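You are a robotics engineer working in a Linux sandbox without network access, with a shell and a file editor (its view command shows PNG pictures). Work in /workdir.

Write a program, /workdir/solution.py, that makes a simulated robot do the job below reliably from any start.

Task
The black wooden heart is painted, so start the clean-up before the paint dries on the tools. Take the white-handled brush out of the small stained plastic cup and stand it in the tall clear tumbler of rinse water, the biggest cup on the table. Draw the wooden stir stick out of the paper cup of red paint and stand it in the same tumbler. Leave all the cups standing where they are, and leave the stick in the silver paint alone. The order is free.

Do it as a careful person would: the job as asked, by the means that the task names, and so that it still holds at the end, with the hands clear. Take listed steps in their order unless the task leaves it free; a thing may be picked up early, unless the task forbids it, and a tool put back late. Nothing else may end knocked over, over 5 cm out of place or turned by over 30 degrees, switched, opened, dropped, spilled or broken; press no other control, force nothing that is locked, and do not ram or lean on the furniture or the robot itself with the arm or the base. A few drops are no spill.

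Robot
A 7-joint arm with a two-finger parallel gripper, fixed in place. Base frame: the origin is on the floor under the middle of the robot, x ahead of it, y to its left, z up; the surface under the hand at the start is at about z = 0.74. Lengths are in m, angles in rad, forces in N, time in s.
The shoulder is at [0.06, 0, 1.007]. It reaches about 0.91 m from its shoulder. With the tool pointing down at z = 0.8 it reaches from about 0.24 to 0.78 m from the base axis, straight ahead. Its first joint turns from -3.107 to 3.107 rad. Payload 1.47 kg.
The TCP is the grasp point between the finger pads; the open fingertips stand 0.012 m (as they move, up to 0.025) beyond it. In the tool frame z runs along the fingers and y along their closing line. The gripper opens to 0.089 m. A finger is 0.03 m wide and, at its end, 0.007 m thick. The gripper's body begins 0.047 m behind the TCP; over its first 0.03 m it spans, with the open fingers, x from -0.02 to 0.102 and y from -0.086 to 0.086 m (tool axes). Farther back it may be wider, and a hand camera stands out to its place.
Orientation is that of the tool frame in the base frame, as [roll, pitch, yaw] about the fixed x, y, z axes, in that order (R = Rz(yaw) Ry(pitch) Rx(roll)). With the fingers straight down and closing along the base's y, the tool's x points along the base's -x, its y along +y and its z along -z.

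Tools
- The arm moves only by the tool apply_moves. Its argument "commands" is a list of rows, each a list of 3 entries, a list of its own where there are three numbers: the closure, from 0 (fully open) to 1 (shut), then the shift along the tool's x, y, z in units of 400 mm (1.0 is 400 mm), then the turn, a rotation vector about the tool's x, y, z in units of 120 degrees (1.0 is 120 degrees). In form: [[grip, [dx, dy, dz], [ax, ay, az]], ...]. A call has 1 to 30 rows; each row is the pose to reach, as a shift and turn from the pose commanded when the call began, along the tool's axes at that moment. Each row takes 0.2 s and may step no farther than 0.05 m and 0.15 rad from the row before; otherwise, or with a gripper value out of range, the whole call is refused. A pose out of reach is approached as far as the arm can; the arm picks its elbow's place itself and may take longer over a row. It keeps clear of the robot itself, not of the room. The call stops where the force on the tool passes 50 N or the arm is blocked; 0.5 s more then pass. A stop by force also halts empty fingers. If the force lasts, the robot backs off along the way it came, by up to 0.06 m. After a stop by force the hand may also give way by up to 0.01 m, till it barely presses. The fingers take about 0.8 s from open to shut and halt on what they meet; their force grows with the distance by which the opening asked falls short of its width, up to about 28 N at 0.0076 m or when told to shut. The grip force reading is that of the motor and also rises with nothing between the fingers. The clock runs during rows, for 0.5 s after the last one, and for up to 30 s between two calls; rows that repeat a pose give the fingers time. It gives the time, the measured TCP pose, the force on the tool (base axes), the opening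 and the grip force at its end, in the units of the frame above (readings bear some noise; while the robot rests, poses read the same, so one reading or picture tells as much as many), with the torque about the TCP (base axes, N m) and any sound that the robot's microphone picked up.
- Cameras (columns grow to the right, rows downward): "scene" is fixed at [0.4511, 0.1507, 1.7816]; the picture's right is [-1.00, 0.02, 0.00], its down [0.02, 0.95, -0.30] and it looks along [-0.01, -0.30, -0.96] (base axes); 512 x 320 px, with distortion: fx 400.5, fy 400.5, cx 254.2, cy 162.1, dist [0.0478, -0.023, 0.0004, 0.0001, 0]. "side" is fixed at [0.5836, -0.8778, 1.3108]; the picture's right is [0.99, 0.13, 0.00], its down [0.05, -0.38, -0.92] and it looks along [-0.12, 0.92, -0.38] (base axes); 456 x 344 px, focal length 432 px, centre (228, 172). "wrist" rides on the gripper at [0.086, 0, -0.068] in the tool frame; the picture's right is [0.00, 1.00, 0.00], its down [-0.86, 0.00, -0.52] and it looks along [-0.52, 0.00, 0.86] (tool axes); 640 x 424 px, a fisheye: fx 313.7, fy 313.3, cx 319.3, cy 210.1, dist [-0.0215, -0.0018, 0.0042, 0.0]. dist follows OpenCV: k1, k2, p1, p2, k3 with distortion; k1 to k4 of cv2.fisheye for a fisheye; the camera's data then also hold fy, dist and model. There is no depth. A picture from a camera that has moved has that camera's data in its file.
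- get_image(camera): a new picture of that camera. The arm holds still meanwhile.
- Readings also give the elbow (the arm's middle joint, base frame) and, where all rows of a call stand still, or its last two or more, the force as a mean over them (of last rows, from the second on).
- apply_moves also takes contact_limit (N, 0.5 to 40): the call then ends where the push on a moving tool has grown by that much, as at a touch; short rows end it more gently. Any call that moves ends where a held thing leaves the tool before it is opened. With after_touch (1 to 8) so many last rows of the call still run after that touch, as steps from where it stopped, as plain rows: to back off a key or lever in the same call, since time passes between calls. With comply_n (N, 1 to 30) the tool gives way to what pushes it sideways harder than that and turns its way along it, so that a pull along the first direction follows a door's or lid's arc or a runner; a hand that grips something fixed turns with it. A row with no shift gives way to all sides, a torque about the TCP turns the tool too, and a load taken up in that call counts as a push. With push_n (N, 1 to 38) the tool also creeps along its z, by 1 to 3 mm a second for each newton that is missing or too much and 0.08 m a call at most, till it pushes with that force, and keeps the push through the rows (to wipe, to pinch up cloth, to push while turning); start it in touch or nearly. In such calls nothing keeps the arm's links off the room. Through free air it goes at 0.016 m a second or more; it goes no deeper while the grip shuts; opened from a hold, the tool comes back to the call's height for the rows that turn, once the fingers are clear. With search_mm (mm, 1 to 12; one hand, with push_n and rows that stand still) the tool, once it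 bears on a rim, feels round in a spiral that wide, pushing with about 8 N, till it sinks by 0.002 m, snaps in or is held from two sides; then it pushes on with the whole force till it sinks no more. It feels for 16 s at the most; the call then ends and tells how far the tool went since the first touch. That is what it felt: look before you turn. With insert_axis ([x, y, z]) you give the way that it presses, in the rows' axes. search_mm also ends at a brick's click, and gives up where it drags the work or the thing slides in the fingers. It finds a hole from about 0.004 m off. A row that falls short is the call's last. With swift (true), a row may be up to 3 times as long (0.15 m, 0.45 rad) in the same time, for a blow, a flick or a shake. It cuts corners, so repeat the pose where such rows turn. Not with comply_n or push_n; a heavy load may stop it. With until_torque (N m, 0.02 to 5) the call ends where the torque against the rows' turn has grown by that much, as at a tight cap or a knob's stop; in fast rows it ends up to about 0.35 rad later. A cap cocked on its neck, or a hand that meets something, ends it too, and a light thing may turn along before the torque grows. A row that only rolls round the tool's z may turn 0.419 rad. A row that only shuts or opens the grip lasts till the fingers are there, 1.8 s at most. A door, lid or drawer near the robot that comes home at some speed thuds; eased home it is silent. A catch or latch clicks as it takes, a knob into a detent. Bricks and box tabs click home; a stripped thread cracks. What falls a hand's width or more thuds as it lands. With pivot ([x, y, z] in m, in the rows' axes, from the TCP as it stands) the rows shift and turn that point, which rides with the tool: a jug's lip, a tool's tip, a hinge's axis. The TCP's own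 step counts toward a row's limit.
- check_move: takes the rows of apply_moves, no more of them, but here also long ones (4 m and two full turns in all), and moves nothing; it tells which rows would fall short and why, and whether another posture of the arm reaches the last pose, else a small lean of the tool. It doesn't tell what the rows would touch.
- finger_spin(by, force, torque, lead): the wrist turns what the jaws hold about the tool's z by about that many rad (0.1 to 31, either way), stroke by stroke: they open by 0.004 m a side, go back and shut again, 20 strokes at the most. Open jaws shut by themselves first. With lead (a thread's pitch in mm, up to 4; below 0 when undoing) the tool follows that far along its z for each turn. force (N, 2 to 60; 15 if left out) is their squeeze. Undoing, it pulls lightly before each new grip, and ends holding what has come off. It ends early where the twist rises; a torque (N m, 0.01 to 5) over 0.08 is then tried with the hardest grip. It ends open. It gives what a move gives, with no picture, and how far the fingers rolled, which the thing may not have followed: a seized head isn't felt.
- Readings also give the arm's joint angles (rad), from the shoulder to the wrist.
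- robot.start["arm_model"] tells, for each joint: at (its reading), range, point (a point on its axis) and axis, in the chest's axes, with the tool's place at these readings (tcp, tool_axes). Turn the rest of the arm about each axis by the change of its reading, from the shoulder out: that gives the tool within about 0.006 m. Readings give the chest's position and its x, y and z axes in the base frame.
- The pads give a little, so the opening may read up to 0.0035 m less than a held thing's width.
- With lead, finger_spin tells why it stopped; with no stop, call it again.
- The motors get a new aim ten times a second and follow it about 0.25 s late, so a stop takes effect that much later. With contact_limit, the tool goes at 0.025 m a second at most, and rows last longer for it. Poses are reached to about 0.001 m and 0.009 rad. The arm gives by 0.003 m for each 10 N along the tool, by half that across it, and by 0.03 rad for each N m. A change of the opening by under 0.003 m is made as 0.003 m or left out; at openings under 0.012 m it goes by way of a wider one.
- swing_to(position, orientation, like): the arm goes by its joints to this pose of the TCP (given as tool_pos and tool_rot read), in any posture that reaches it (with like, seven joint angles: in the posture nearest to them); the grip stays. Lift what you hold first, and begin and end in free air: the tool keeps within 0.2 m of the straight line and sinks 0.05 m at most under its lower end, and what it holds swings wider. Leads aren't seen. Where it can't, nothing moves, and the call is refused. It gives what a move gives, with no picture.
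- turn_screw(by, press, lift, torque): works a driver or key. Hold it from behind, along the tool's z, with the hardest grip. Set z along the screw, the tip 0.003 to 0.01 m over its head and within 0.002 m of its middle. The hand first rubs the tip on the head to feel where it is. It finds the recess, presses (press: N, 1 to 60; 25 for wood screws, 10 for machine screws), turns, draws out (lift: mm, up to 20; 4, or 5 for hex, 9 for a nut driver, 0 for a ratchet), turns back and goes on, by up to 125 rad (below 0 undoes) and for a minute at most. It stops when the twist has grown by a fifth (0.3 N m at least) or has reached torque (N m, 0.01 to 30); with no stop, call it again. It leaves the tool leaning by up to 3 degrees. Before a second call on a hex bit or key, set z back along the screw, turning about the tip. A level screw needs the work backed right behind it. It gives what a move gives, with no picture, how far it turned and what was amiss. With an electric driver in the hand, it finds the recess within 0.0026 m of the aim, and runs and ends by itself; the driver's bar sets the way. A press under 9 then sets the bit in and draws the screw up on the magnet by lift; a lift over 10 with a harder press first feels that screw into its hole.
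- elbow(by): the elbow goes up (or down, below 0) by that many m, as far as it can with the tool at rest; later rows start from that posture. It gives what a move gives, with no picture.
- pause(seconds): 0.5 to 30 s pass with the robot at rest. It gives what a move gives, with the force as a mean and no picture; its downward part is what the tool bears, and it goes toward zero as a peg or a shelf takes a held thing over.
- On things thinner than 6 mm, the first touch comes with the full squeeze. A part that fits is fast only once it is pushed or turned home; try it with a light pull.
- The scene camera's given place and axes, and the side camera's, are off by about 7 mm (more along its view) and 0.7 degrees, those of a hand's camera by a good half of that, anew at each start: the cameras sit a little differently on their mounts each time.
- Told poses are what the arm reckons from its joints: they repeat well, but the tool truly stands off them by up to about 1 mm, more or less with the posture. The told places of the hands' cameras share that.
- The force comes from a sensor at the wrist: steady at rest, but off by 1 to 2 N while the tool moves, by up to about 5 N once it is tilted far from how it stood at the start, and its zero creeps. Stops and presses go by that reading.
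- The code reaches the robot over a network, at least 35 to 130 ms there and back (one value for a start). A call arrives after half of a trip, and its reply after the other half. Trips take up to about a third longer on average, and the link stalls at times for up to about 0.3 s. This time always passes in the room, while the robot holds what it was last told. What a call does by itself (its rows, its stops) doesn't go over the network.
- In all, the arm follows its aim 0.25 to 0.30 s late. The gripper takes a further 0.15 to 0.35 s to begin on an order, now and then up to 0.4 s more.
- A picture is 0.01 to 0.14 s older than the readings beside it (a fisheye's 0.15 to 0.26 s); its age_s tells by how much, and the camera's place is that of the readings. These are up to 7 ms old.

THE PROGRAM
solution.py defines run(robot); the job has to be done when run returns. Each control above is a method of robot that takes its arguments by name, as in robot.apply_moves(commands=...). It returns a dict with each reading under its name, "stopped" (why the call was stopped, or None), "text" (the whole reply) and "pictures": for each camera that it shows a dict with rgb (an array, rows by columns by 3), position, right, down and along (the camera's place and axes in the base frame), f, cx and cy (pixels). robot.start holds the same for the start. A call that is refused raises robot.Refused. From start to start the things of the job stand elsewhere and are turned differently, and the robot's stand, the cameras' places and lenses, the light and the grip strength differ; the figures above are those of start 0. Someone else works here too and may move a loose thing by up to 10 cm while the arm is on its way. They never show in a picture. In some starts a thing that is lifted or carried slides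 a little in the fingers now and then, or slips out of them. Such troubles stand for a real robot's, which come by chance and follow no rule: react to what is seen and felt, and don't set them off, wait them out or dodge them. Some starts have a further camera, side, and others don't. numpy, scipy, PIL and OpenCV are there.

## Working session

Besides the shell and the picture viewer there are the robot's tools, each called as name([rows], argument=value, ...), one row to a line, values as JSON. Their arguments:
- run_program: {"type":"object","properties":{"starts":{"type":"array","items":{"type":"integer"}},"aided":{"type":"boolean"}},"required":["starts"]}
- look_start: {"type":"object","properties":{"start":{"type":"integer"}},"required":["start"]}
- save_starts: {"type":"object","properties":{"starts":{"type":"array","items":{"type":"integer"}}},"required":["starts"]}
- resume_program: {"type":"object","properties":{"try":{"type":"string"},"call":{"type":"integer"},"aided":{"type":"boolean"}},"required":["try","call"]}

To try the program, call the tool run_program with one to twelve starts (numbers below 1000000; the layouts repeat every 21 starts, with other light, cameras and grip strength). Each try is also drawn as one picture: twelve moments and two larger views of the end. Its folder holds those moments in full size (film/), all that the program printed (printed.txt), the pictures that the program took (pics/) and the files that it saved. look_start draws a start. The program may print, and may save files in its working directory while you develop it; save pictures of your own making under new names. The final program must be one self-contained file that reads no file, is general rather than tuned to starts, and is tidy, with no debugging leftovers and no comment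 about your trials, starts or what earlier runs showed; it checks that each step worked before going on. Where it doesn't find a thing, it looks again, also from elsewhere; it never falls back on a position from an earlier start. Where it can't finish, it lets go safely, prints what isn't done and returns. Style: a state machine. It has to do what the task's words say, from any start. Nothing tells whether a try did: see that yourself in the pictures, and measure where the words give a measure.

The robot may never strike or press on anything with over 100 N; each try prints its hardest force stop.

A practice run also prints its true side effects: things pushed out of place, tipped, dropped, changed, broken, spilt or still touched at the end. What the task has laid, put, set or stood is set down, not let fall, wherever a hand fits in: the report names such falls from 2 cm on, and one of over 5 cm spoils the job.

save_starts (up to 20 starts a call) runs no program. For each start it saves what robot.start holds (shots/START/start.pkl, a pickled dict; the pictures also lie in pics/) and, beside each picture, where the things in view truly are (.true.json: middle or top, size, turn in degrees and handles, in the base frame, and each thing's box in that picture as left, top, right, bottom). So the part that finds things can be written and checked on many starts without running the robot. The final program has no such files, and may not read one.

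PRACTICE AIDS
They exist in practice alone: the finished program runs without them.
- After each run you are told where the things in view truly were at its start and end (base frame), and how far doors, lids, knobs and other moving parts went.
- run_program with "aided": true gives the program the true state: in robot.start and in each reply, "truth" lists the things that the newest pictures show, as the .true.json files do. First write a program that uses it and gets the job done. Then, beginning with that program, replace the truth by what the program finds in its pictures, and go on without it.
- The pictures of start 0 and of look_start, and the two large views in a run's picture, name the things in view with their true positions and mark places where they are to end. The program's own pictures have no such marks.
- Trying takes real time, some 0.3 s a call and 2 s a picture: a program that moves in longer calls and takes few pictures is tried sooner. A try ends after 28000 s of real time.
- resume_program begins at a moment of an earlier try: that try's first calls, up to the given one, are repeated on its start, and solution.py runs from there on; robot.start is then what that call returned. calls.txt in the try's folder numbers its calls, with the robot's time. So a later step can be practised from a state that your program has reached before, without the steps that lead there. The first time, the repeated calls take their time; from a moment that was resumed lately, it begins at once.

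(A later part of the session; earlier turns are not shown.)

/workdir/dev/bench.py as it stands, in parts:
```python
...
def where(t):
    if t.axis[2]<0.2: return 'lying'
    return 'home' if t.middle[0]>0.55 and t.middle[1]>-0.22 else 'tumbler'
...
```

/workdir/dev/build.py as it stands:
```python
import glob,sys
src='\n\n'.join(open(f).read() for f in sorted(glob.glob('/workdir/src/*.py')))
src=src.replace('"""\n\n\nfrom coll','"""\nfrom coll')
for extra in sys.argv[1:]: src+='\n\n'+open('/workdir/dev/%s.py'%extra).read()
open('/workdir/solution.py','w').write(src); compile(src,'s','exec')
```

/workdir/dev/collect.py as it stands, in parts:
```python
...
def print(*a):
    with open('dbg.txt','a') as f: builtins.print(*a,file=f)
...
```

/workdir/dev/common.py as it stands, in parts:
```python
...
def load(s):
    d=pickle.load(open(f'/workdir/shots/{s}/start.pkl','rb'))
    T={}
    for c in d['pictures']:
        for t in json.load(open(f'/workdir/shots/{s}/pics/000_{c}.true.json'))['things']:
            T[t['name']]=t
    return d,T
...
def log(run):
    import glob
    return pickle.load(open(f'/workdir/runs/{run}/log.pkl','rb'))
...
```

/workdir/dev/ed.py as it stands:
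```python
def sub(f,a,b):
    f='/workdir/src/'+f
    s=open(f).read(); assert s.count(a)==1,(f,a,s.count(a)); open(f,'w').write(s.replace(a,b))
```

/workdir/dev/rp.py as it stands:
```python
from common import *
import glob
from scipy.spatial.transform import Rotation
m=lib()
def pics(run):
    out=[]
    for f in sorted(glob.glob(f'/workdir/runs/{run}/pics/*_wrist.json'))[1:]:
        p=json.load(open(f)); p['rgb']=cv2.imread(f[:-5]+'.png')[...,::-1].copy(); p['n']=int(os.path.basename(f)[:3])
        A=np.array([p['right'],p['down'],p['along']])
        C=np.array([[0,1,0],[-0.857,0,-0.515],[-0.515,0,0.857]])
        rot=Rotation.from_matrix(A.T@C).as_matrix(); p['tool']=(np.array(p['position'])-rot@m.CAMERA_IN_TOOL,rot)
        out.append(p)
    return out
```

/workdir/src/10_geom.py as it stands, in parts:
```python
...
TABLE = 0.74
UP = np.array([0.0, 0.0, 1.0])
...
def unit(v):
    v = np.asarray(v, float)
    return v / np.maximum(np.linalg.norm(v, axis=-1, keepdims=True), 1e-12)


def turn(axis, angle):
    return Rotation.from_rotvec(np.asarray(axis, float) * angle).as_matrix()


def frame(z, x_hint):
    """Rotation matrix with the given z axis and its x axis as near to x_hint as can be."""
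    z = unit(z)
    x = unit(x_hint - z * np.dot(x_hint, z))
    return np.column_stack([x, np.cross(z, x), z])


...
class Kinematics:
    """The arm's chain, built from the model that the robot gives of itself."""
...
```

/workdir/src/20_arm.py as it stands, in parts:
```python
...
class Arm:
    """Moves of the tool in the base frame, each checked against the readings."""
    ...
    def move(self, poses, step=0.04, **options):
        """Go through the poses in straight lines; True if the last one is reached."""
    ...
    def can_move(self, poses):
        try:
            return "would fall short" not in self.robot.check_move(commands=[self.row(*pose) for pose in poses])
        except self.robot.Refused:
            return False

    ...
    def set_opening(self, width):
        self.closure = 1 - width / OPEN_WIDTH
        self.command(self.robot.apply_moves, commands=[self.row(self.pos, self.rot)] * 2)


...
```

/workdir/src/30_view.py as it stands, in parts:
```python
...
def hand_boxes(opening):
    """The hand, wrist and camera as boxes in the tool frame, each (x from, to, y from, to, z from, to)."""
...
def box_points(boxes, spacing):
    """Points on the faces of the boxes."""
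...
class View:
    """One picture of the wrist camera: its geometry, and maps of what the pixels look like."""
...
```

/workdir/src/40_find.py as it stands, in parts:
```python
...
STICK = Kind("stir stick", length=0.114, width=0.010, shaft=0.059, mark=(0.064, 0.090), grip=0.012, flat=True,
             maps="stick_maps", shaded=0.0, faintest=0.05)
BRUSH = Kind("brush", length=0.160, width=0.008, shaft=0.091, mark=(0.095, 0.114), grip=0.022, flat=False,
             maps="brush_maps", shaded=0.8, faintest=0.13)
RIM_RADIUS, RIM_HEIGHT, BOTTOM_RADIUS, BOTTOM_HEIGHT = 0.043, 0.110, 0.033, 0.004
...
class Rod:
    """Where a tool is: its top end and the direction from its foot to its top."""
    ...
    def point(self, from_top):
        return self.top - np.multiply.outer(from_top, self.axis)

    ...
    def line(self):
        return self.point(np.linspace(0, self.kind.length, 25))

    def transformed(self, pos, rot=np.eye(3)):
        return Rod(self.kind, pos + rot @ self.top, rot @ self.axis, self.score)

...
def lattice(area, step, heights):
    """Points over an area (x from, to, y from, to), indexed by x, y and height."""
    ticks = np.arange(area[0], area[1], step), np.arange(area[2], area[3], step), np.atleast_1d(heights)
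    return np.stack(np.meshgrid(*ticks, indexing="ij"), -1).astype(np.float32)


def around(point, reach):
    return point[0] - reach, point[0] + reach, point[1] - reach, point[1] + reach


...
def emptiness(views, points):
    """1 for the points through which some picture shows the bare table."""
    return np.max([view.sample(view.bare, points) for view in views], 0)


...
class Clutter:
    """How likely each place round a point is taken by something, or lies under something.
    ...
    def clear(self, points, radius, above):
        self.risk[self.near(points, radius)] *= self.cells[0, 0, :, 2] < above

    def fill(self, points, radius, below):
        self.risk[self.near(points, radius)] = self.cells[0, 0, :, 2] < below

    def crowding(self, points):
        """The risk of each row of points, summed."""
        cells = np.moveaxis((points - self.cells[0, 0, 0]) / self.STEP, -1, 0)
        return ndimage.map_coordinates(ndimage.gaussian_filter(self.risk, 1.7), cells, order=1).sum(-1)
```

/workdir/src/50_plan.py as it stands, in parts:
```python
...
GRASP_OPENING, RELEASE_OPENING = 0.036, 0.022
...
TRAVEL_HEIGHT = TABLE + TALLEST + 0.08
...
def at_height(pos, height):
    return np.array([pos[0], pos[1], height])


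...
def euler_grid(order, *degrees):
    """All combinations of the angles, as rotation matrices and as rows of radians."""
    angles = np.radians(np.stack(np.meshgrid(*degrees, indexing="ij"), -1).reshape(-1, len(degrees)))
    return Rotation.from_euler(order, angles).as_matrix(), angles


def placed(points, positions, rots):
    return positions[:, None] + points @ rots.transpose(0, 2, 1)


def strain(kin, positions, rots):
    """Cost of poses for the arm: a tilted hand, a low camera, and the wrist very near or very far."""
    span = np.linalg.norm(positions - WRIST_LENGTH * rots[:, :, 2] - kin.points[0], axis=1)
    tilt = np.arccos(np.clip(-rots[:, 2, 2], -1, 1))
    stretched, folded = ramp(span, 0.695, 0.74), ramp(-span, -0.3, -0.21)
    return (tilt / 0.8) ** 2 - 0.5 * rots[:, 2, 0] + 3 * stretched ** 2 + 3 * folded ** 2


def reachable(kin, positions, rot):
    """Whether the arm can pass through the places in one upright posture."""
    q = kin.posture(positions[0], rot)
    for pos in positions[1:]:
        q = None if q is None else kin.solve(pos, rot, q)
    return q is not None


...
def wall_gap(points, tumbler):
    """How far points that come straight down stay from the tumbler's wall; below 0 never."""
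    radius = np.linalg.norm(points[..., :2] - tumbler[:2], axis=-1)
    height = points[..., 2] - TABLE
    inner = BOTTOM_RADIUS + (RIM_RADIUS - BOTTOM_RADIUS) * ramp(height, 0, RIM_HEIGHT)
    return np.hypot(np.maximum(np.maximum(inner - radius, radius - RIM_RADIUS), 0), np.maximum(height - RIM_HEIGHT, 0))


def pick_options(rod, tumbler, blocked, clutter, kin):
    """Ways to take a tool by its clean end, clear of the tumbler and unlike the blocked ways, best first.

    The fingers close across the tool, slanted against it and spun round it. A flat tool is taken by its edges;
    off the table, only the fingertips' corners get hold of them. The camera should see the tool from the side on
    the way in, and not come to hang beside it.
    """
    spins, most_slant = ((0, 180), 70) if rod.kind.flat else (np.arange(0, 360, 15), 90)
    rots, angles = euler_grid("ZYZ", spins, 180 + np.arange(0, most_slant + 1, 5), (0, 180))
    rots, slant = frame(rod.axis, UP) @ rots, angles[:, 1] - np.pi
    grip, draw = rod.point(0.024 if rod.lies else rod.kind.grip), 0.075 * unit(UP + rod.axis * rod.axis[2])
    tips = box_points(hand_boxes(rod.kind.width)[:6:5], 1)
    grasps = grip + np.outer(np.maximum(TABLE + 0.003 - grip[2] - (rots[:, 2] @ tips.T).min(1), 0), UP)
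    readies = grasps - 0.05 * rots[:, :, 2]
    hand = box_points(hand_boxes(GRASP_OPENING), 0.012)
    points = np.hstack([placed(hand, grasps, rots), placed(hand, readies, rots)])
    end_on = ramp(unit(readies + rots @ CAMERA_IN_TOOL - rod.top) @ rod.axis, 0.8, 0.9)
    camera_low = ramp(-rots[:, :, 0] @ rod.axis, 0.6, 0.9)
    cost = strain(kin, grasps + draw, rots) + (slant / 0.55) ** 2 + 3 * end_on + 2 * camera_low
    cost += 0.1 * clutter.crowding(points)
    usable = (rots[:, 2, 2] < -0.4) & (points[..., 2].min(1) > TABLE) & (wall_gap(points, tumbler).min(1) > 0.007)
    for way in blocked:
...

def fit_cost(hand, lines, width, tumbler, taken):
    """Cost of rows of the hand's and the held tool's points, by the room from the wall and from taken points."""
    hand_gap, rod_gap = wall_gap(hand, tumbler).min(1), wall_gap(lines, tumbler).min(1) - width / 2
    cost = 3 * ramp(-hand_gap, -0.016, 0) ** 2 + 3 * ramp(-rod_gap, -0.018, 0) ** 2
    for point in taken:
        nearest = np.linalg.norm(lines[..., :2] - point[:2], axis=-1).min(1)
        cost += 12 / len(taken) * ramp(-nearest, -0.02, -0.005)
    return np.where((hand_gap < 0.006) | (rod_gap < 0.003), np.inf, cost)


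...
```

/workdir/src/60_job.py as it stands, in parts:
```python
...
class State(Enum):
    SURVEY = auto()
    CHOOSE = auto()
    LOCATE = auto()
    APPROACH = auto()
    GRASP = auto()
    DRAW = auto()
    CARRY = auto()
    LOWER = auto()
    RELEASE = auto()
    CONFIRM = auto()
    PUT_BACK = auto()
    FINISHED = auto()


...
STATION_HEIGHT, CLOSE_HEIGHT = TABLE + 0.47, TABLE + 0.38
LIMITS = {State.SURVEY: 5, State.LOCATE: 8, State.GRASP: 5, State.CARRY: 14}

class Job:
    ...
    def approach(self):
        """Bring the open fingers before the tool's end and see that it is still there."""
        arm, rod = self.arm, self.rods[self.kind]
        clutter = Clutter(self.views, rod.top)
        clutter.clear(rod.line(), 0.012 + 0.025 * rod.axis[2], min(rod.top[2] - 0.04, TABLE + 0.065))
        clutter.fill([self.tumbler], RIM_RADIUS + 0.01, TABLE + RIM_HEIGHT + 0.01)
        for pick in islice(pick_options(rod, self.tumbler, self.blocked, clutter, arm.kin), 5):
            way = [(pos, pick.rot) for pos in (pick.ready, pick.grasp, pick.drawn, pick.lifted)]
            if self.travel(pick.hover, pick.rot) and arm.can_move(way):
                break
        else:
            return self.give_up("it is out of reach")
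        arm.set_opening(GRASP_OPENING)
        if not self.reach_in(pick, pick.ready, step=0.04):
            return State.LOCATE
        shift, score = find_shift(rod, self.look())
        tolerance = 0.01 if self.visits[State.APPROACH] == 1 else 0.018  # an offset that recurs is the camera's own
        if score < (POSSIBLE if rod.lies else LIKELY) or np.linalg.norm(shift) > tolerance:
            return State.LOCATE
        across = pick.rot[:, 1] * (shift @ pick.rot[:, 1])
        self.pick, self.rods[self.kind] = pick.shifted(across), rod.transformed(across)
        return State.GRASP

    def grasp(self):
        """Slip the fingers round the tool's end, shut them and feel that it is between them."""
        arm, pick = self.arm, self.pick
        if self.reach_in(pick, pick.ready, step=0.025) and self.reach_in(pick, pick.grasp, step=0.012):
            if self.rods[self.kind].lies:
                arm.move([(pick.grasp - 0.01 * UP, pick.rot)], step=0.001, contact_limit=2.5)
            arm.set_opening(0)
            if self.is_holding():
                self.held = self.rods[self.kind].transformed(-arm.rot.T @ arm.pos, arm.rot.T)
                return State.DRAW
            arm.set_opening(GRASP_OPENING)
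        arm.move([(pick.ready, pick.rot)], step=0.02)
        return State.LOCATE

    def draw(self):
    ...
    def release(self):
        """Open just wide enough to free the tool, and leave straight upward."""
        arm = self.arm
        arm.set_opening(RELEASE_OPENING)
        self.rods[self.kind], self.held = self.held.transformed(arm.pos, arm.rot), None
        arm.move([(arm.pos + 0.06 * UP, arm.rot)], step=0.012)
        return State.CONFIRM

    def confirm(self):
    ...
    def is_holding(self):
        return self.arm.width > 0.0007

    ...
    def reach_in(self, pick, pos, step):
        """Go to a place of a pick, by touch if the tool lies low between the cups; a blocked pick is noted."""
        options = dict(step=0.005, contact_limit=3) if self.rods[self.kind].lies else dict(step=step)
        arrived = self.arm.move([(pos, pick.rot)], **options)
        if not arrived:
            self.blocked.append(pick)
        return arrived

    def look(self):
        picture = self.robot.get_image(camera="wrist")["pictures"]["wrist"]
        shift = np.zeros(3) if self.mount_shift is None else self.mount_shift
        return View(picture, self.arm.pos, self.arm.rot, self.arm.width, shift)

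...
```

```bash
cd /workdir/dev && python3 - <<'E'
from ed import sub
sub('50_plan.py','''    """Ways to take a tool by its clean end, clear of the tumbler and unlike the blocked ways, best first.

    The fingers close across the tool, slanted against it and spun round it. A flat tool is taken by its edges;
    off the table, only the fingertips' corners get hold of them. The camera should see the tool from the side on
    the way in, and not come to hang beside it.
    """
    spins, most_slant = ((0, 180), 70) if rod.kind.flat else (np.arange(0, 360, 15), 90)
    rots, angles = euler_grid("ZYZ", spins, 180 + np.arange(0, most_slant + 1, 5), (0, 180))
    rots, slant = frame(rod.axis, UP) @ rots, angles[:, 1] - np.pi
    grip, draw = rod.point(0.024 if rod.lies else rod.kind.grip), 0.075 * unit(UP + rod.axis * rod.axis[2])
    tips = box_points(hand_boxes(rod.kind.width)[:6:5], 1)
    grasps = grip + np.outer(np.maximum(TABLE + 0.003 - grip[2] - (rots[:, 2] @ tips.T).min(1), 0), UP)
''','''    """Ways to take a tool by its clean part, clear of the tumbler and unlike the blocked ways, best first.

    The fingers close across the tool, slanted against it and spun round it. A flat tool is taken by its edges;
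    off the table, only the fingertips' corners get hold of them. A lying tool may also be pinched from its foot's
    side. The camera should see the tool from the side on the way in, and not come to hang beside it.
    """
    spins, slants = ((0, 180), np.r_[0:75:5, 110:145:5]) if rod.kind.flat else (np.r_[0:360:15], np.r_[0:145:5])
    rots, angles = euler_grid("ZYZ", spins, 180 + slants[(slants <= 90) | rod.lies], (0, 180))
    rots, slant = frame(rod.axis, UP) @ rots, angles[:, 1] - np.pi
    grips = rod.point(np.where(slant > 1.6, rod.kind.shaft - 0.012, 0.024 if rod.lies else rod.kind.grip))
    draw = 0.075 * unit(UP + rod.axis * rod.axis[2])
    tips = box_points(hand_boxes(rod.kind.width)[:6:5], 1)
    grasps = grips + np.outer(np.maximum(TABLE + 0.003 - grips[:, 2] - (rots[:, 2] @ tips.T).min(1), 0), UP)
''')
sub('50_plan.py','''def fit_cost(''','''def shift_options(rod, pos, rot, tumbler, views, clutter, kin):
    """Poses of the hand that slide a pinched, lying tool to bare table with room for a firmer pick, best first."""
    hand = box_points(hand_boxes(GRASP_OPENING), 0.012)
    body = np.vstack([hand @ rot.T, rod.line() + 0.01 * UP - pos])
    firm = frame(rod.axis, UP) @ turn((0, 1, 0), np.radians(180 + 45)) @ turn(UP, np.pi)
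    grasp = at_height(rod.point(0.024), TABLE + 0.03) - pos
    shifts = lattice(around((0, 0), 0.121), 0.03, 0).reshape(-1, 3)
    options = []
    for angle in np.radians(np.r_[-120:121:30]):
        spin = turn(UP, angle)
        path = np.hstack([pos + part * shifts[:, None] + body @ turn(UP, part * angle).T for part in np.r_[1:7] / 6])
        grasps, firms = pos + shifts + spin @ grasp, np.tile(spin @ firm, (len(shifts), 1, 1))
        room, lines = placed(hand, grasps, firms), pos + shifts[:, None] + (rod.line() - pos) @ spin.T
        cost = 0.1 * clutter.crowding(path) + 0.2 * clutter.crowding(room) + strain(kin, grasps, firms)
        cost += 8 * np.linalg.norm(shifts, axis=1) + 0.5 * abs(angle)
        usable = (wall_gap(path, tumbler).min(1) > 0.006) & (wall_gap(room, tumbler).min(1) > 0.02)
        usable &= emptiness(views, lines).mean(1) > 0.9
        options += [(cost[k], pos + shifts[k], spin, grasps[k]) for k in np.flatnonzero(usable)]
    for _, goal, spin, grasp in sorted(options, key=lambda option: option[0])[:60]:
        if reachable(kin, [at_height(grasp, TRAVEL_HEIGHT), grasp], spin @ firm):
            yield goal, spin @ rot


def fit_cost(''')
sub('60_job.py','''    GRASP = auto()
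''','''    GRASP = auto()
    SHIFT = auto()
''')
sub('60_job.py','State.LOCATE: 8, State.GRASP: 5,','State.LOCATE: 14, State.GRASP: 8,')
sub('60_job.py','''        arm, rod = self.arm, self.rods[self.kind]
        clutter = Clutter(self.views, rod.top)
        clutter.clear(rod.line(), 0.012 + 0.025 * rod.axis[2], min(rod.top[2] - 0.04, TABLE + 0.065))
        clutter.fill([self.tumbler], RIM_RADIUS + 0.01, TABLE + RIM_HEIGHT + 0.01)
        for pick in islice(pick_options(rod, self.tumbler, self.blocked, clutter, arm.kin), 5):
''','''        arm, rod = self.arm, self.rods[self.kind]
        for pick in islice(pick_options(rod, self.tumbler, self.blocked, self.clutter_round(rod), arm.kin), 5):
''')
sub('60_job.py','''        arm, pick = self.arm, self.pick
        if self.reach_in(pick, pick.ready, step=0.025) and self.reach_in(pick, pick.grasp, step=0.012):
            if self.rods[self.kind].lies:
                arm.move([(pick.grasp - 0.01 * UP, pick.rot)], step=0.001, contact_limit=2.5)
            arm.set_opening(0)
            if self.is_holding():
                self.held = self.rods[self.kind].transformed(-arm.rot.T @ arm.pos, arm.rot.T)
                return State.DRAW
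            arm.set_opening(GRASP_OPENING)
        arm.move([(pick.ready, pick.rot)], step=0.02)
        return State.LOCATE
''','''        arm, pick, rod = self.arm, self.pick, self.rods[self.kind]
        if self.reach_in(pick, pick.ready, step=0.025) and self.reach_in(pick, pick.grasp, step=0.012):
            if rod.lies:
                arm.move([(pick.grasp - 0.01 * UP, pick.rot)], step=0.001, contact_limit=2.5)
            arm.set_opening(0)
            if self.is_holding():
                self.held = rod.transformed(-arm.rot.T @ arm.pos, arm.rot.T)
                steepest = 58 if rod.kind.flat and self.visits[State.SHIFT] < 2 else 93
                awkward = rod.lies and np.degrees(np.arccos(-self.held.axis[2])) > steepest
                return State.SHIFT if awkward else State.DRAW
            arm.set_opening(GRASP_OPENING)
        arm.move([(pick.ready, pick.rot)], step=0.02)
        return State.LOCATE

    def shift(self):
        """Slide a fallen tool that is pinched too steeply for carrying to a roomier place, and let it lie there."""
        arm, rod = self.arm, self.rods[self.kind]
        options = shift_options(rod, arm.pos, arm.rot, self.tumbler, self.views, self.clutter_round(rod), arm.kin)
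        for pos, rot in islice(options, 10):
            way = [(arm.pos + 0.004 * UP, arm.rot), (pos + 0.004 * UP, rot), (pos + 0.001 * UP, rot)]
            if arm.can_move(way):
                arm.move(way, step=0.01, contact_limit=3)
                break
        self.let_go()
        return State.LOCATE
''')
sub('60_job.py','''        """Open just wide enough to free the tool, and leave straight upward."""
        arm = self.arm
        arm.set_opening(RELEASE_OPENING)
        self.rods[self.kind], self.held = self.held.transformed(arm.pos, arm.rot), None
        arm.move([(arm.pos + 0.06 * UP, arm.rot)], step=0.012)
        return State.CONFIRM
''','''        """Leave the tool standing in the tumbler."""
        self.let_go()
        return State.CONFIRM
''')
sub('60_job.py','''    def look(self):
''','''    def let_go(self):
        """Open just wide enough to free the tool, and leave straight upward."""
        arm = self.arm
        arm.set_opening(RELEASE_OPENING)
        self.rods[self.kind], self.held = self.held.transformed(arm.pos, arm.rot), None
        arm.move([(arm.pos + 0.06 * UP, arm.rot)], step=0.012)

    def clutter_round(self, rod):
        """What is in the way round a tool, apart from the tool itself."""
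        clutter = Clutter(self.views, rod.top)
        clutter.clear(rod.line(), 0.012 + 0.025 * rod.axis[2], min(rod.top[2] - 0.04, TABLE + 0.065))
        clutter.fill([self.tumbler], RIM_RADIUS + 0.01, TABLE + RIM_HEIGHT + 0.01)
        return clutter

    def look(self):
''')
E
cat > slip4.py <<'E'
DONE=set()
def HOOK(s,n,spy):
    a=s.arm; seed=int(spy.start['pictures']['wrist']['rgb'].astype(int).sum())%100003
    rng=np.random.default_rng(seed); kind=STICK; f=rng.choice([0.25,0.4,0.55,0.7])
    if n=='carry' and s.kind is kind and not DONE:
        DONE.add(1); dbg('HOOK slip',kind.name,f)
        p=at_height(a.pos+(s.tumbler-a.pos)*f,a.pos[2])
        a.move([(p,a.rot)]); a.set_opening(0.025); a.set_opening(0)
        t=spy.get_image(camera='scene'); dbg(spy.T[NAMES[kind]],s.tumbler)
    if n=='locate' and s.kind is BRUSH: s.todo.clear(); return State.CHOOSE
E
cd .. && python3 dev/build.py shim slip4 && cd dev && cat > u2.py <<'E'
import sys,pickle,glob,time
from rp import *
import numpy as np
for run in sys.argv[1:]:
    L=pickle.load(open('/workdir/runs/%s/log.pkl'%run,'rb'))
    st=pickle.load(open(sorted(glob.glob('/workdir/shots/*/start.pkl'))[0],'rb')); kin=m.Kinematics(st)
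    idx=[i for i,p in enumerate(L) if p['tag']=='locate' and p['rod'][0][2]<0.765]
    i=idx[1]; j=max(k for k in range(1,i) if L[k]['tag']=='survey' and L[k-1]['tag']!='survey')
    views=[m.View(p,*p['tool'],p['grip'],L[i]['shift']) for p in L[j:i+1]]
    rod=m.Rod(m.STICK,*L[i]['rod']); tumbler=L[i]['tumbler']
    cl=m.Clutter(views,rod.top); cl.clear(rod.line(),0.012,rod.top[2]-0.04); cl.fill([tumbler],m.RIM_RADIUS+0.01,m.TABLE+0.12)
    print(run,rod.top.round(3),rod.axis.round(2),tumbler.round(3))
    for pk in list(m.pick_options(rod,tumbler,[],cl,kin))[:1]:
        print('  slant %3.0f camup %5.2f'%(np.degrees(np.arccos(-pk.rot[:,2]@rod.axis)),pk.rot[2,0]))
        t=time.time()
        for pos,rot in list(m.shift_options(rod,pk.grasp,pk.rot,tumbler,views,cl,kin))[:3]:
            r2=rod.transformed(-pk.rot.T@pk.grasp,pk.rot.T).transformed(pos,rot)
            p2=next(m.pick_options(r2,tumbler,[],cl,kin),None)
            print('    ',(pos-pk.grasp).round(2),r2.top.round(2),r2.axis.round(2),'then slant',None if p2 is None else np.degrees(np.arccos(-p2.rot[:,2]@r2.axis)).round(),'%.1fs'%(time.time()-t))
E
python3 u2.py 030_start154 030_start158 029_start153 029_start152 030_start160 030_start152 029_start155
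```

```text
030_start154 [ 0.378 -0.245  0.74 ] [-0.46 -0.89 -0.03] [ 0.372 -0.068  0.74 ]
  slant  70 camup -0.37
     [-0. -0.  0.] [ 0.39 -0.25  0.74] [ 0.04 -1.   -0.03] then slant 30.0 1.3s
     [-0.   -0.03  0.  ] [ 0.39 -0.28  0.74] [ 0.04 -1.   -0.03] then slant 30.0 1.3s
     [-0.   -0.06  0.  ] [ 0.39 -0.31  0.74] [ 0.04 -1.   -0.03] then slant 30.0 1.3s
030_start158 [ 0.331 -0.193  0.736] [-0.72 -0.7  -0.01] [ 0.284 -0.042  0.74 ]
  slant  70 camup  0.35
     [ 0.09 -0.    0.  ] [ 0.43 -0.2   0.74] [-0.27 -0.96 -0.01] then slant 40.0 1.2s
     [0.09 0.03 0.  ] [ 0.43 -0.17  0.74] [-0.27 -0.96 -0.01] then slant 40.0 1.2s
     [ 0.03 -0.03  0.  ] [ 0.38 -0.23  0.74] [ 0.25 -0.97 -0.01] then slant 30.0 1.3s
029_start153 [ 0.375 -0.21   0.734] [-0.58 -0.81 -0.03] [ 0.366 -0.08   0.74 ]
  slant  70 camup -0.37
     [ 0.03 -0.06  0.  ] [ 0.42 -0.27  0.73] [-0.1  -0.99 -0.03] then slant 30.0 1.2s
     [-0.   -0.06  0.  ] [ 0.4  -0.27  0.73] [ 0.41 -0.91 -0.03] then slant 35.0 1.2s
     [ 0.03 -0.09  0.  ] [ 0.42 -0.3   0.73] [-0.1  -0.99 -0.03] then slant 30.0 1.3s
029_start152 [ 0.417 -0.282  0.732] [-0.59 -0.81 -0.  ] [ 0.385 -0.243  0.74 ]
030_start160 [ 0.273 -0.214  0.739] [-0.78 -0.62 -0.01] [ 0.288 -0.146  0.74 ]
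030_start152 [ 0.462 -0.315  0.733] [-0.29 -0.96 -0.04] [ 0.386 -0.24   0.74 ]
  slant  40 camup  0.79
     [ 0.03 -0.06  0.  ] [ 0.49 -0.38  0.73] [-0.29 -0.96 -0.04] then slant 55.0 1.4s
     [ 0.03 -0.03  0.  ] [ 0.49 -0.35  0.73] [-0.29 -0.96 -0.04] then slant 30.0 1.4s
     [-0.   -0.09  0.  ] [ 0.46 -0.41  0.73] [-0.29 -0.96 -0.04] then slant 55.0 1.5s
029_start155 [ 0.386 -0.185  0.735] [-0.7  -0.71  0.  ] [ 0.399 -0.088  0.74 ]
```

```bash
cd /workdir/dev && cat > u3.py <<'E'
import sys,pickle,glob,time
from rp import *
import numpy as np
st=pickle.load(open(sorted(glob.glob('/workdir/shots/*/start.pkl'))[0],'rb')); kin=m.Kinematics(st)
for top,ax,tb in [([0.417,-0.282,0.74],[-0.59,-0.81,0],[0.385,-0.243,0.74]),([0.273,-0.214,0.74],[-0.78,-0.62,0],[0.288,-0.146,0.74]),([0.386,-0.185,0.74],[-0.7,-0.71,0],[0.399,-0.088,0.74]),([0.348,-0.157,0.74],[-0.99,0.14,0],[0.294,-0.139,0.74])]:
    rod=m.Rod(m.STICK,np.array(top),m.unit(ax)); tb=np.array(tb); print(top,ax,'tumbler along/side',((tb-rod.top)@-rod.axis).round(3),np.cross(rod.axis,tb-rod.top)[2].round(3))
    for op in (0.036,0.022):
      hand=m.box_points(m.hand_boxes(op),0.012); s=''
      for sl in (25,30,40,50,60,70,110,120,130,140,150,155):
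        best=[]
        for flip in (0,180):
            rot=m.frame(rod.axis,m.UP)@Rotation.from_euler('ZYZ',[0,180+sl,flip],degrees=True).as_matrix()
            g=m.at_height(rod.point(0.047 if sl>90 else 0.024),0.771); pts=np.vstack([g+hand@rot.T,g-0.05*rot[:,2]+hand@rot.T])
            best.append('%2.0f%s'%(1000*m.wall_gap(pts,tb).min(),'x' if pts[:,2].min()<0.74 else '+' if m.reachable(kin,[m.at_height(g-0.05*rot[:,2],m.TRAVEL_HEIGHT),g-0.05*rot[:,2],g],rot) else '-'))
        s+=' %d:%s'%(sl,''.join(best))
      print('  ',op,s)
E
python3 u3.py
```

```text
[0.417, -0.282, 0.74] [-0.59, -0.81, 0] tumbler along/side 0.013 -0.049
   0.036  25: 0x 0+ 30: 0x 0+ 40: 0x 0+ 50: 0x 0+ 60: 0+ 0+ 70: 0+ 0+ 110: 0+ 0+ 120: 0+ 0+ 130: 0+ 0x 140: 0+ 0x 150: 0+ 0x 155: 0+ 0x
   0.022  25: 0x 0+ 30: 0x 0+ 40: 0x 0+ 50: 0x 0+ 60: 0+ 0+ 70: 0+ 0+ 110: 0+ 0+ 120: 0+ 0+ 130: 0+ 0x 140: 0+ 0x 150: 0+ 0x 155: 0+ 0x
[0.273, -0.214, 0.74] [-0.78, -0.62, 0] tumbler along/side 0.054 -0.044
   0.036  25: 0x 0+ 30: 0x 0+ 40: 0x 0+ 50: 0x 0+ 60: 0+ 0+ 70: 0+ 0+ 110: 0+ 0+ 120: 0+ 0+ 130: 0+ 0x 140: 0+ 0x 150: 0+ 0x 155: 0+ 0x
   0.022  25: 0x 0+ 30: 0x 0+ 40: 0x 0+ 50: 0x 0+ 60: 0+ 0+ 70: 0+ 0+ 110: 0+ 0+ 120: 0+ 0+ 130: 0+ 0x 140: 0+ 0x 150: 0+ 0x 155: 0+ 0x
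[0.386, -0.185, 0.74] [-0.7, -0.71, 0] tumbler along/side 0.078 -0.059
   0.036  25: 0x 0+ 30: 0x 0+ 40: 0x 0+ 50: 0x 0+ 60: 2+ 0+ 70: 2+ 1+ 110: 0+ 0+ 120: 0+ 0+ 130: 0+ 0x 140: 0+ 0x 150: 0+ 0x 155: 0+ 0x
   0.022  25: 5x 5+ 30: 5x 5+ 40: 5x 5+ 50: 6x 3+ 60: 6+ 0+ 70: 4+ 1+ 110: 0+ 0+ 120: 0+ 0+ 130: 0+ 0x 140: 0+ 0x 150: 0+ 0x 155: 0+ 0x
[0.348, -0.157, 0.74] [-0.99, 0.14, 0] tumbler along/side -0.056 -0.01
   0.036  25: 0x 0- 30: 0x 0- 40: 0x 0- 50: 0x 0- 60: 0- 0- 70: 0+ 0+ 110: 0-38+ 120: 9-35+ 130:25-33x 140:32-32x 150:32+32x 155:32+32x
   0.022  25: 0x 0- 30: 0x 0- 40: 0x 0- 50: 0x 0- 60: 0- 0- 70: 0+ 0+ 110: 0-37+ 120: 9-35+ 130:25-32x 140:31-31x 150:31+31x 155:31+31x
```

```bash
cd /workdir && cp -r src dev/src_pinchshift && cp dev/src_v4/*.py src/ && sed -n '60,70p' runs/032_start154/calls.txt | tr '\n' ';'; cat > dev/dragtest.py <<'E'
import builtins
def run(robot):
    arm=Arm(robot); out=open('dbg.txt','w')
    def say(*a): builtins.print(*a,file=out,flush=True)
    def truth():
        for cam in ('wrist','scene'):
            tr=robot.get_image(camera=cam)['truth']; tr=tr['things'] if isinstance(tr,dict) else tr
            t=[t for t in tr if t['name']=='red stir stick']
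            if t: break
        t=t[0]; az=np.radians(t['yaw']-90)
        return np.array(t['centre']),np.array([np.cos(az),np.sin(az),0]),t
    U=np.array([-0.6,-0.8,0]); rng=np.random.default_rng(0)
    arm.move([(at_height(arm.pos,0.83),arm.rot)]); arm.set_opening(0)
    for n,(tilt,press,at,goal) in enumerate(TRIALS):
        c,u,t=truth()
        if u@U<0: u=-u
        z=np.array([0,np.sin(np.radians(tilt)),-np.cos(np.radians(tilt))]); rot=frame(z,np.array([0,-1.,0]) if arm.rot[1,0]<0 else np.array([0,1.,0]))
        corner=min([rot@(x,0,0.0245) for x in (-0.015,0.015)],key=lambda v:v[2])
        cp=c+(0.057-at)*u; p=at_height(cp+rng.normal(size=3)*0.0015,TABLE+0.012)-corner
        arm.move([(p+0.02*UP,rot),(p,rot)],step=0.03)
        arm.move([(p-0.02*UP,rot)],step=0.002,contact_limit=2.5); zc=(arm.pos+corner)[2]
        start=arm.pos.copy(); shift=np.r_[goal,0]-cp*(1,1,0)
        ok=arm.move([(start-press*UP,rot),(start+shift-press*UP,rot)],step=0.008)
        f=arm.reading['ft_force']; st=arm.reading['stopped']
        arm.move([(arm.pos+0.07*UP,arm.rot)],step=0.03)
        c2,u2,t2=truth(); U=unit(cp+shift-(cp-0.06*u))
        if u2@U<0: u2=-u2
        say(tilt,press,at,'u',u.round(2),'shift',shift.round(3),'z',zc.round(4),ok,f,(st or '')[:60],'err',np.round((c2+(0.057-at)*u2-cp-shift)[:2]*1000),'u2',u2.round(2),'deg',np.degrees(np.arcsin(np.cross(U,u2)[2])).round()); U=u2
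TRIALS=[(25,0.001,0.015,(0.33,-0.52)),(25,0.001,0.015,(0.24,-0.48)),(25,0.001,0.015,(0.27,-0.36)),(25,0.002,0.03,(0.37,-0.33)),(25,0.002,0.03,(0.36,-0.45)),(35,0.0005,0.015,(0.28,-0.53)),(35,0.001,0.045,(0.26,-0.40)),(15,0.001,0.015,(0.35,-0.36)),(15,0.002,0.015,(0.35,-0.48))]
E
python3 dev/build.py dragtest
```

```text
60 106.1 s apply_moves;61 107.1 s apply_moves;62 108.7 s apply_moves;63 109.7 s apply_moves;64 111.3 s apply_moves;65 112.3 s apply_moves;66 112.3 s get_image;67 113.3 s apply_moves;68 114.1 s apply_moves;69 115.3 s apply_moves;70 117.1 s apply_moves;
```

resume_program(try="032_start154", call=66, aided=true)

```text
start 154: the program ran to its end; ended at 190 s after 56 calls; force stops 0; side effects: none; picture: runs/039_start154/film.png
truly, at the start (base frame, m): art brush middle [0.822, -0.067, 0.814], turned 179.0 degrees; rinse cup middle [0.374, -0.069, 0.795], turned 3.0 degrees; red stir stick middle [0.577, -0.154, 0.791], turned -20.0 degrees; pearl paint flip lid middle [0.557, -0.298, 0.836], turned to -0.0 degrees (shut 0.0, open 150.0); gold paint flip lid middle [0.532, -0.354, 0.836], turned to -0.0 degrees (shut 0.0, open 150.0); pearl paint cap middle [0.557, -0.298, 0.824], turned -5.0 degrees; gold paint cap middle [0.532, -0.354, 0.824], turned -1.0 degrees; pearl paint bottle middle [0.557, -0.298, 0.784], turned -5.0 degrees; gold paint bottle middle [0.532, -0.354, 0.784], turned -1.0 degrees; red paint cup middle [0.585, -0.139, 0.768], turned -6.0 degrees; red paint tube middle [0.623, -0.04, 0.83], turned 173.0 degrees; gold paint cup middle [0.647, -0.158, 0.768], turned -10.0 degrees
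truly, at the end (base frame, m): art brush middle [0.822, -0.067, 0.814], turned 179.0 degrees; rinse cup middle [0.374, -0.069, 0.795], turned 3.0 degrees; red stir stick middle [0.337, -0.513, 0.741], turned -19.0 degrees; gold paint flip lid middle [0.532, -0.354, 0.836], turned to -0.0 degrees (shut 0.0, open 150.0); gold paint cap middle [0.532, -0.354, 0.824], turned -1.0 degrees; gold paint bottle middle [0.532, -0.354, 0.784], turned -1.0 degrees; pearl paint flip lid middle [0.557, -0.298, 0.836], turned to -0.0 degrees (shut 0.0, open 150.0); pearl paint cap middle [0.557, -0.298, 0.824], turned -5.0 degrees; pearl paint bottle middle [0.557, -0.298, 0.784], turned -5.0 degrees; portion cup middle [0.691, -0.499, 0.766], turned 157.0 degrees; portion cup middle [0.694, -0.37, 0.766], turned 161.0 degrees; red paint cup middle [0.583, -0.137, 0.768], turned 0.0 degrees; painted heart middle [0.747, -0.457, 0.795], turned -90.0 degrees; gold paint cup middle [0.647, -0.158, 0.768], turned -10.0 degrees
truly, parts that move: pearl paint flip lid turns from 0 (shut) to 150 (open) degrees: -0 at the start, -0 to -0 on the way, -0 at the end; gold paint flip lid turns from 0 (shut) to 150 (open) degrees: -0 at the start, -0 to -0 on the way, -0 at the end
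```

```bash
cd /workdir && cat $(ls -d runs/*_start154 | tail -1)/dbg.txt
```

```text
25 0.001 0.015 u [-0.44 -0.9   0.  ] shift [-0.031 -0.123  0.   ] z 0.7416 True [-0.1, -0.7, 0.2]  err [20. 77.] u2 [-0.42 -0.91  0.  ] deg -7.0
25 0.001 0.015 u [-0.42 -0.91  0.  ] shift [-0.11  -0.037  0.   ] z 0.7418 True [0.2, -0.6, -0.4]  err [93. 30.] u2 [-0.42 -0.91  0.  ] deg 31.0
25 0.001 0.015 u [-0.42 -0.91  0.  ] shift [-0.063  0.09   0.   ] z 0.7417 True [0.0, -0.6, -0.5]  err [ 20. -31.] u2 [-0.47 -0.88  0.  ] deg 84.0
25 0.002 0.03 u [-0.47 -0.88  0.  ] shift [0.073 0.048 0.   ] z 0.7418 True [-2.3, -1.3, 7.6]  err [19. 43.] u2 [ 0.44  0.9  -0.  ] deg 71.0
25 0.002 0.03 u [ 0.44  0.9  -0.  ] shift [-0.029 -0.163  0.   ] z 0.7417 True [0.2, 1.3, 5.9]  err [-17. -32.] u2 [-0.44 -0.9   0.  ] deg -25.0
35 0.0005 0.015 u [-0.44 -0.9   0.  ] shift [-0.057 -0.034  0.   ] z 0.7417 True [-0.1, -0.6, -0.6]  err [20. 16.] u2 [-0.37 -0.93  0.  ] deg 21.0
35 0.001 0.045 u [-0.37 -0.93  0.  ] shift [-0.052  0.086  0.   ] z 0.7416 True [-0.2, -0.6, -0.5]  err [ 42. -31.] u2 [ 0.36  0.93 -0.  ] deg -89.0
15 0.001 0.015 u [ 0.36  0.93 -0.  ] shift [0.037 0.043 0.   ] z 0.7418 True [-0.5, -0.9, 2.7]  err [-3. -8.] u2 [ 0.36  0.93 -0.  ] deg 10.0
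15 0.002 0.015 u [ 0.36  0.93 -0.  ] shift [ 0.003 -0.112  0.   ] z 0.7416 True [-0.1, 0.8, 3.6]  err [-27. -73.] u2 [-0.33 -0.95  0.  ] deg -43.0
```

```bash
cd /workdir && python3 - <<'E'
s=open('dev/dragtest.py').read()
s=s.replace("(tilt,press,at,goal)","(tilt,press,at,goal,spin,yaw)")
s=s.replace("corner=min(","rot=turn(UP,np.radians(yaw))@rot\n        corner=min(")
s=s.replace("arm.move([(start-press*UP,rot),(start+shift-press*UP,rot)],step=0.008)","arm.move([(start-press*UP,rot)]+[(start+corner+k*shift-press*UP-turn(UP,k*np.radians(spin))@corner,turn(UP,k*np.radians(spin))@rot) for k in (.25,.5,.75,1)],step=0.008)")
s=s.replace("U=unit(cp+shift-(cp-0.06*u))","U=turn(UP,np.radians(spin))@u")
s=s.replace("say(tilt,press,at,","say(tilt,press,at,spin,yaw,")
s=s[:s.index("TRIALS=[")]+"TRIALS=[(25,0.0025,0.03,(0.33,-0.52),40,0),(25,0.0025,0.03,(0.27,-0.45),-60,40),(25,0.0025,0.03,(0.30,-0.33),60,-30),(25,0.003,0.045,(0.36,-0.42),-60,30),(15,0.0025,0.03,(0.30,-0.52),60,-50),(35,0.0025,0.03,(0.28,-0.42),-40,0),(25,0.0025,0.045,(0.34,-0.34),0,60),(25,0.0025,0.03,(0.30,-0.46),0,-60),(25,0.0025,0.015,(0.28,-0.56),30,0)]\n"
open('dev/dragtest.py','w').write(s)
E
python3 dev/build.py dragtest
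```

```text
(no output)
```

resume_program(try="032_start154", call=66, aided=true)

```text
start 154: the program ran to its end; ended at 198 s after 56 calls; force stops 0; side effects: none; picture: runs/040_start154/film.png
truly, at the start (base frame, m): art brush middle [0.822, -0.067, 0.814], turned 179.0 degrees; rinse cup middle [0.374, -0.069, 0.795], turned 3.0 degrees; red stir stick middle [0.577, -0.154, 0.791], turned -20.0 degrees; pearl paint flip lid middle [0.557, -0.298, 0.836], turned to -0.0 degrees (shut 0.0, open 150.0); gold paint flip lid middle [0.532, -0.354, 0.836], turned to -0.0 degrees (shut 0.0, open 150.0); pearl paint cap middle [0.557, -0.298, 0.824], turned -5.0 degrees; gold paint cap middle [0.532, -0.354, 0.824], turned -1.0 degrees; pearl paint bottle middle [0.557, -0.298, 0.784], turned -5.0 degrees; gold paint bottle middle [0.532, -0.354, 0.784], turned -1.0 degrees; red paint cup middle [0.585, -0.139, 0.768], turned -6.0 degrees; red paint tube middle [0.623, -0.04, 0.83], turned 173.0 degrees; gold paint cup middle [0.647, -0.158, 0.768], turned -10.0 degrees
truly, at the end (base frame, m): art brush middle [0.822, -0.067, 0.814], turned 179.0 degrees; rinse cup middle [0.374, -0.069, 0.795], turned 3.0 degrees; red stir stick middle [0.279, -0.508, 0.741], turned 0.0 degrees; gold paint flip lid middle [0.532, -0.354, 0.836], turned to -0.0 degrees (shut 0.0, open 150.0); gold paint cap middle [0.532, -0.354, 0.824], turned -1.0 degrees; gold paint bottle middle [0.532, -0.354, 0.784], turned -1.0 degrees; pearl paint flip lid middle [0.557, -0.298, 0.836], turned to -0.0 degrees (shut 0.0, open 150.0); pearl paint cap middle [0.557, -0.298, 0.824], turned -5.0 degrees; pearl paint bottle middle [0.557, -0.298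, 0.784], turned -5.0 degrees; portion cup middle [0.691, -0.499, 0.766], turned 157.0 degrees
truly, parts that move: pearl paint flip lid turns from 0 (shut) to 150 (open) degrees: -0 at the start, -0 to -0 on the way, -0 at the end; gold paint flip lid turns from 0 (shut) to 150 (open) degrees: -0 at the start, -0 to -0 on the way, -0 at the end
```

```bash
cd /workdir && cat $(ls -d runs/*_start154 | tail -1)/dbg.txt
```

```text
25 0.0025 0.03 40 0 u [-0.44 -0.9   0.  ] shift [-0.037 -0.137  0.   ] z 0.7417 True [1.0, 1.2, 7.9]  err [1. 8.] u2 [-0.03 -1.    0.  ] deg -16.0
25 0.0025 0.03 -60 40 u [-0.03 -1.    0.  ] shift [-0.061  0.062  0.   ] z 0.7418 True [0.9, -0.4, 3.9]  err [ 26. -28.] u2 [-0.34 -0.94  0.  ] deg 42.0
25 0.0025 0.03 60 -30 u [-0.34 -0.94  0.  ] shift [0.004 0.148 0.   ] z 0.7419 True [0.3, -3.6, 8.9]  err [  4. -15.] u2 [ 0.03 -1.    0.  ] deg -38.0
25 0.003 0.045 -60 30 u [ 0.03 -1.    0.  ] shift [ 0.057 -0.09   0.   ] z 0.7418 True [-1.2, 1.1, 7.8]  err [-0.  9.] u2 [-0.44 -0.9   0.  ] deg 32.0
15 0.0025 0.03 60 -50 u [-0.44 -0.9   0.  ] shift [-0.053 -0.096  0.   ] z 0.7418 True [0.5, 0.9, 6.1]  err [ 2. 12.] u2 [-0.12 -0.99  0.  ] deg -41.0
35 0.0025 0.03 -40 0 u [-0.12 -0.99  0.  ] shift [-0.022  0.088  0.   ] z 0.7418 True [0.0, -2.0, 5.9]  err [ 2. -7.] u2 [-0.33 -0.95  0.  ] deg 28.0
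25 0.0025 0.045 0 60 u [-0.33 -0.95  0.  ] shift [0.053 0.072 0.   ] z 0.7419 True [-1.1, -2.5, 8.2]  err [-3. -4.] u2 [-0.33 -0.95  0.  ] deg 0.0
25 0.0025 0.03 0 -60 u [-0.33 -0.95  0.  ] shift [-0.032 -0.101  0.   ] z 0.7419 True [1.3, 1.2, 5.1]  err [3. 4.] u2 [-0.33 -0.95  0.  ] deg 0.0
25 0.0025 0.015 30 0 u [-0.33 -0.95  0.  ] shift [-0.018 -0.09   0.   ] z 0.7417 True [0.3, 0.1, 5.3]  err [-1. 10.] u2 [ 0. -1.  0.] deg -11.0
```

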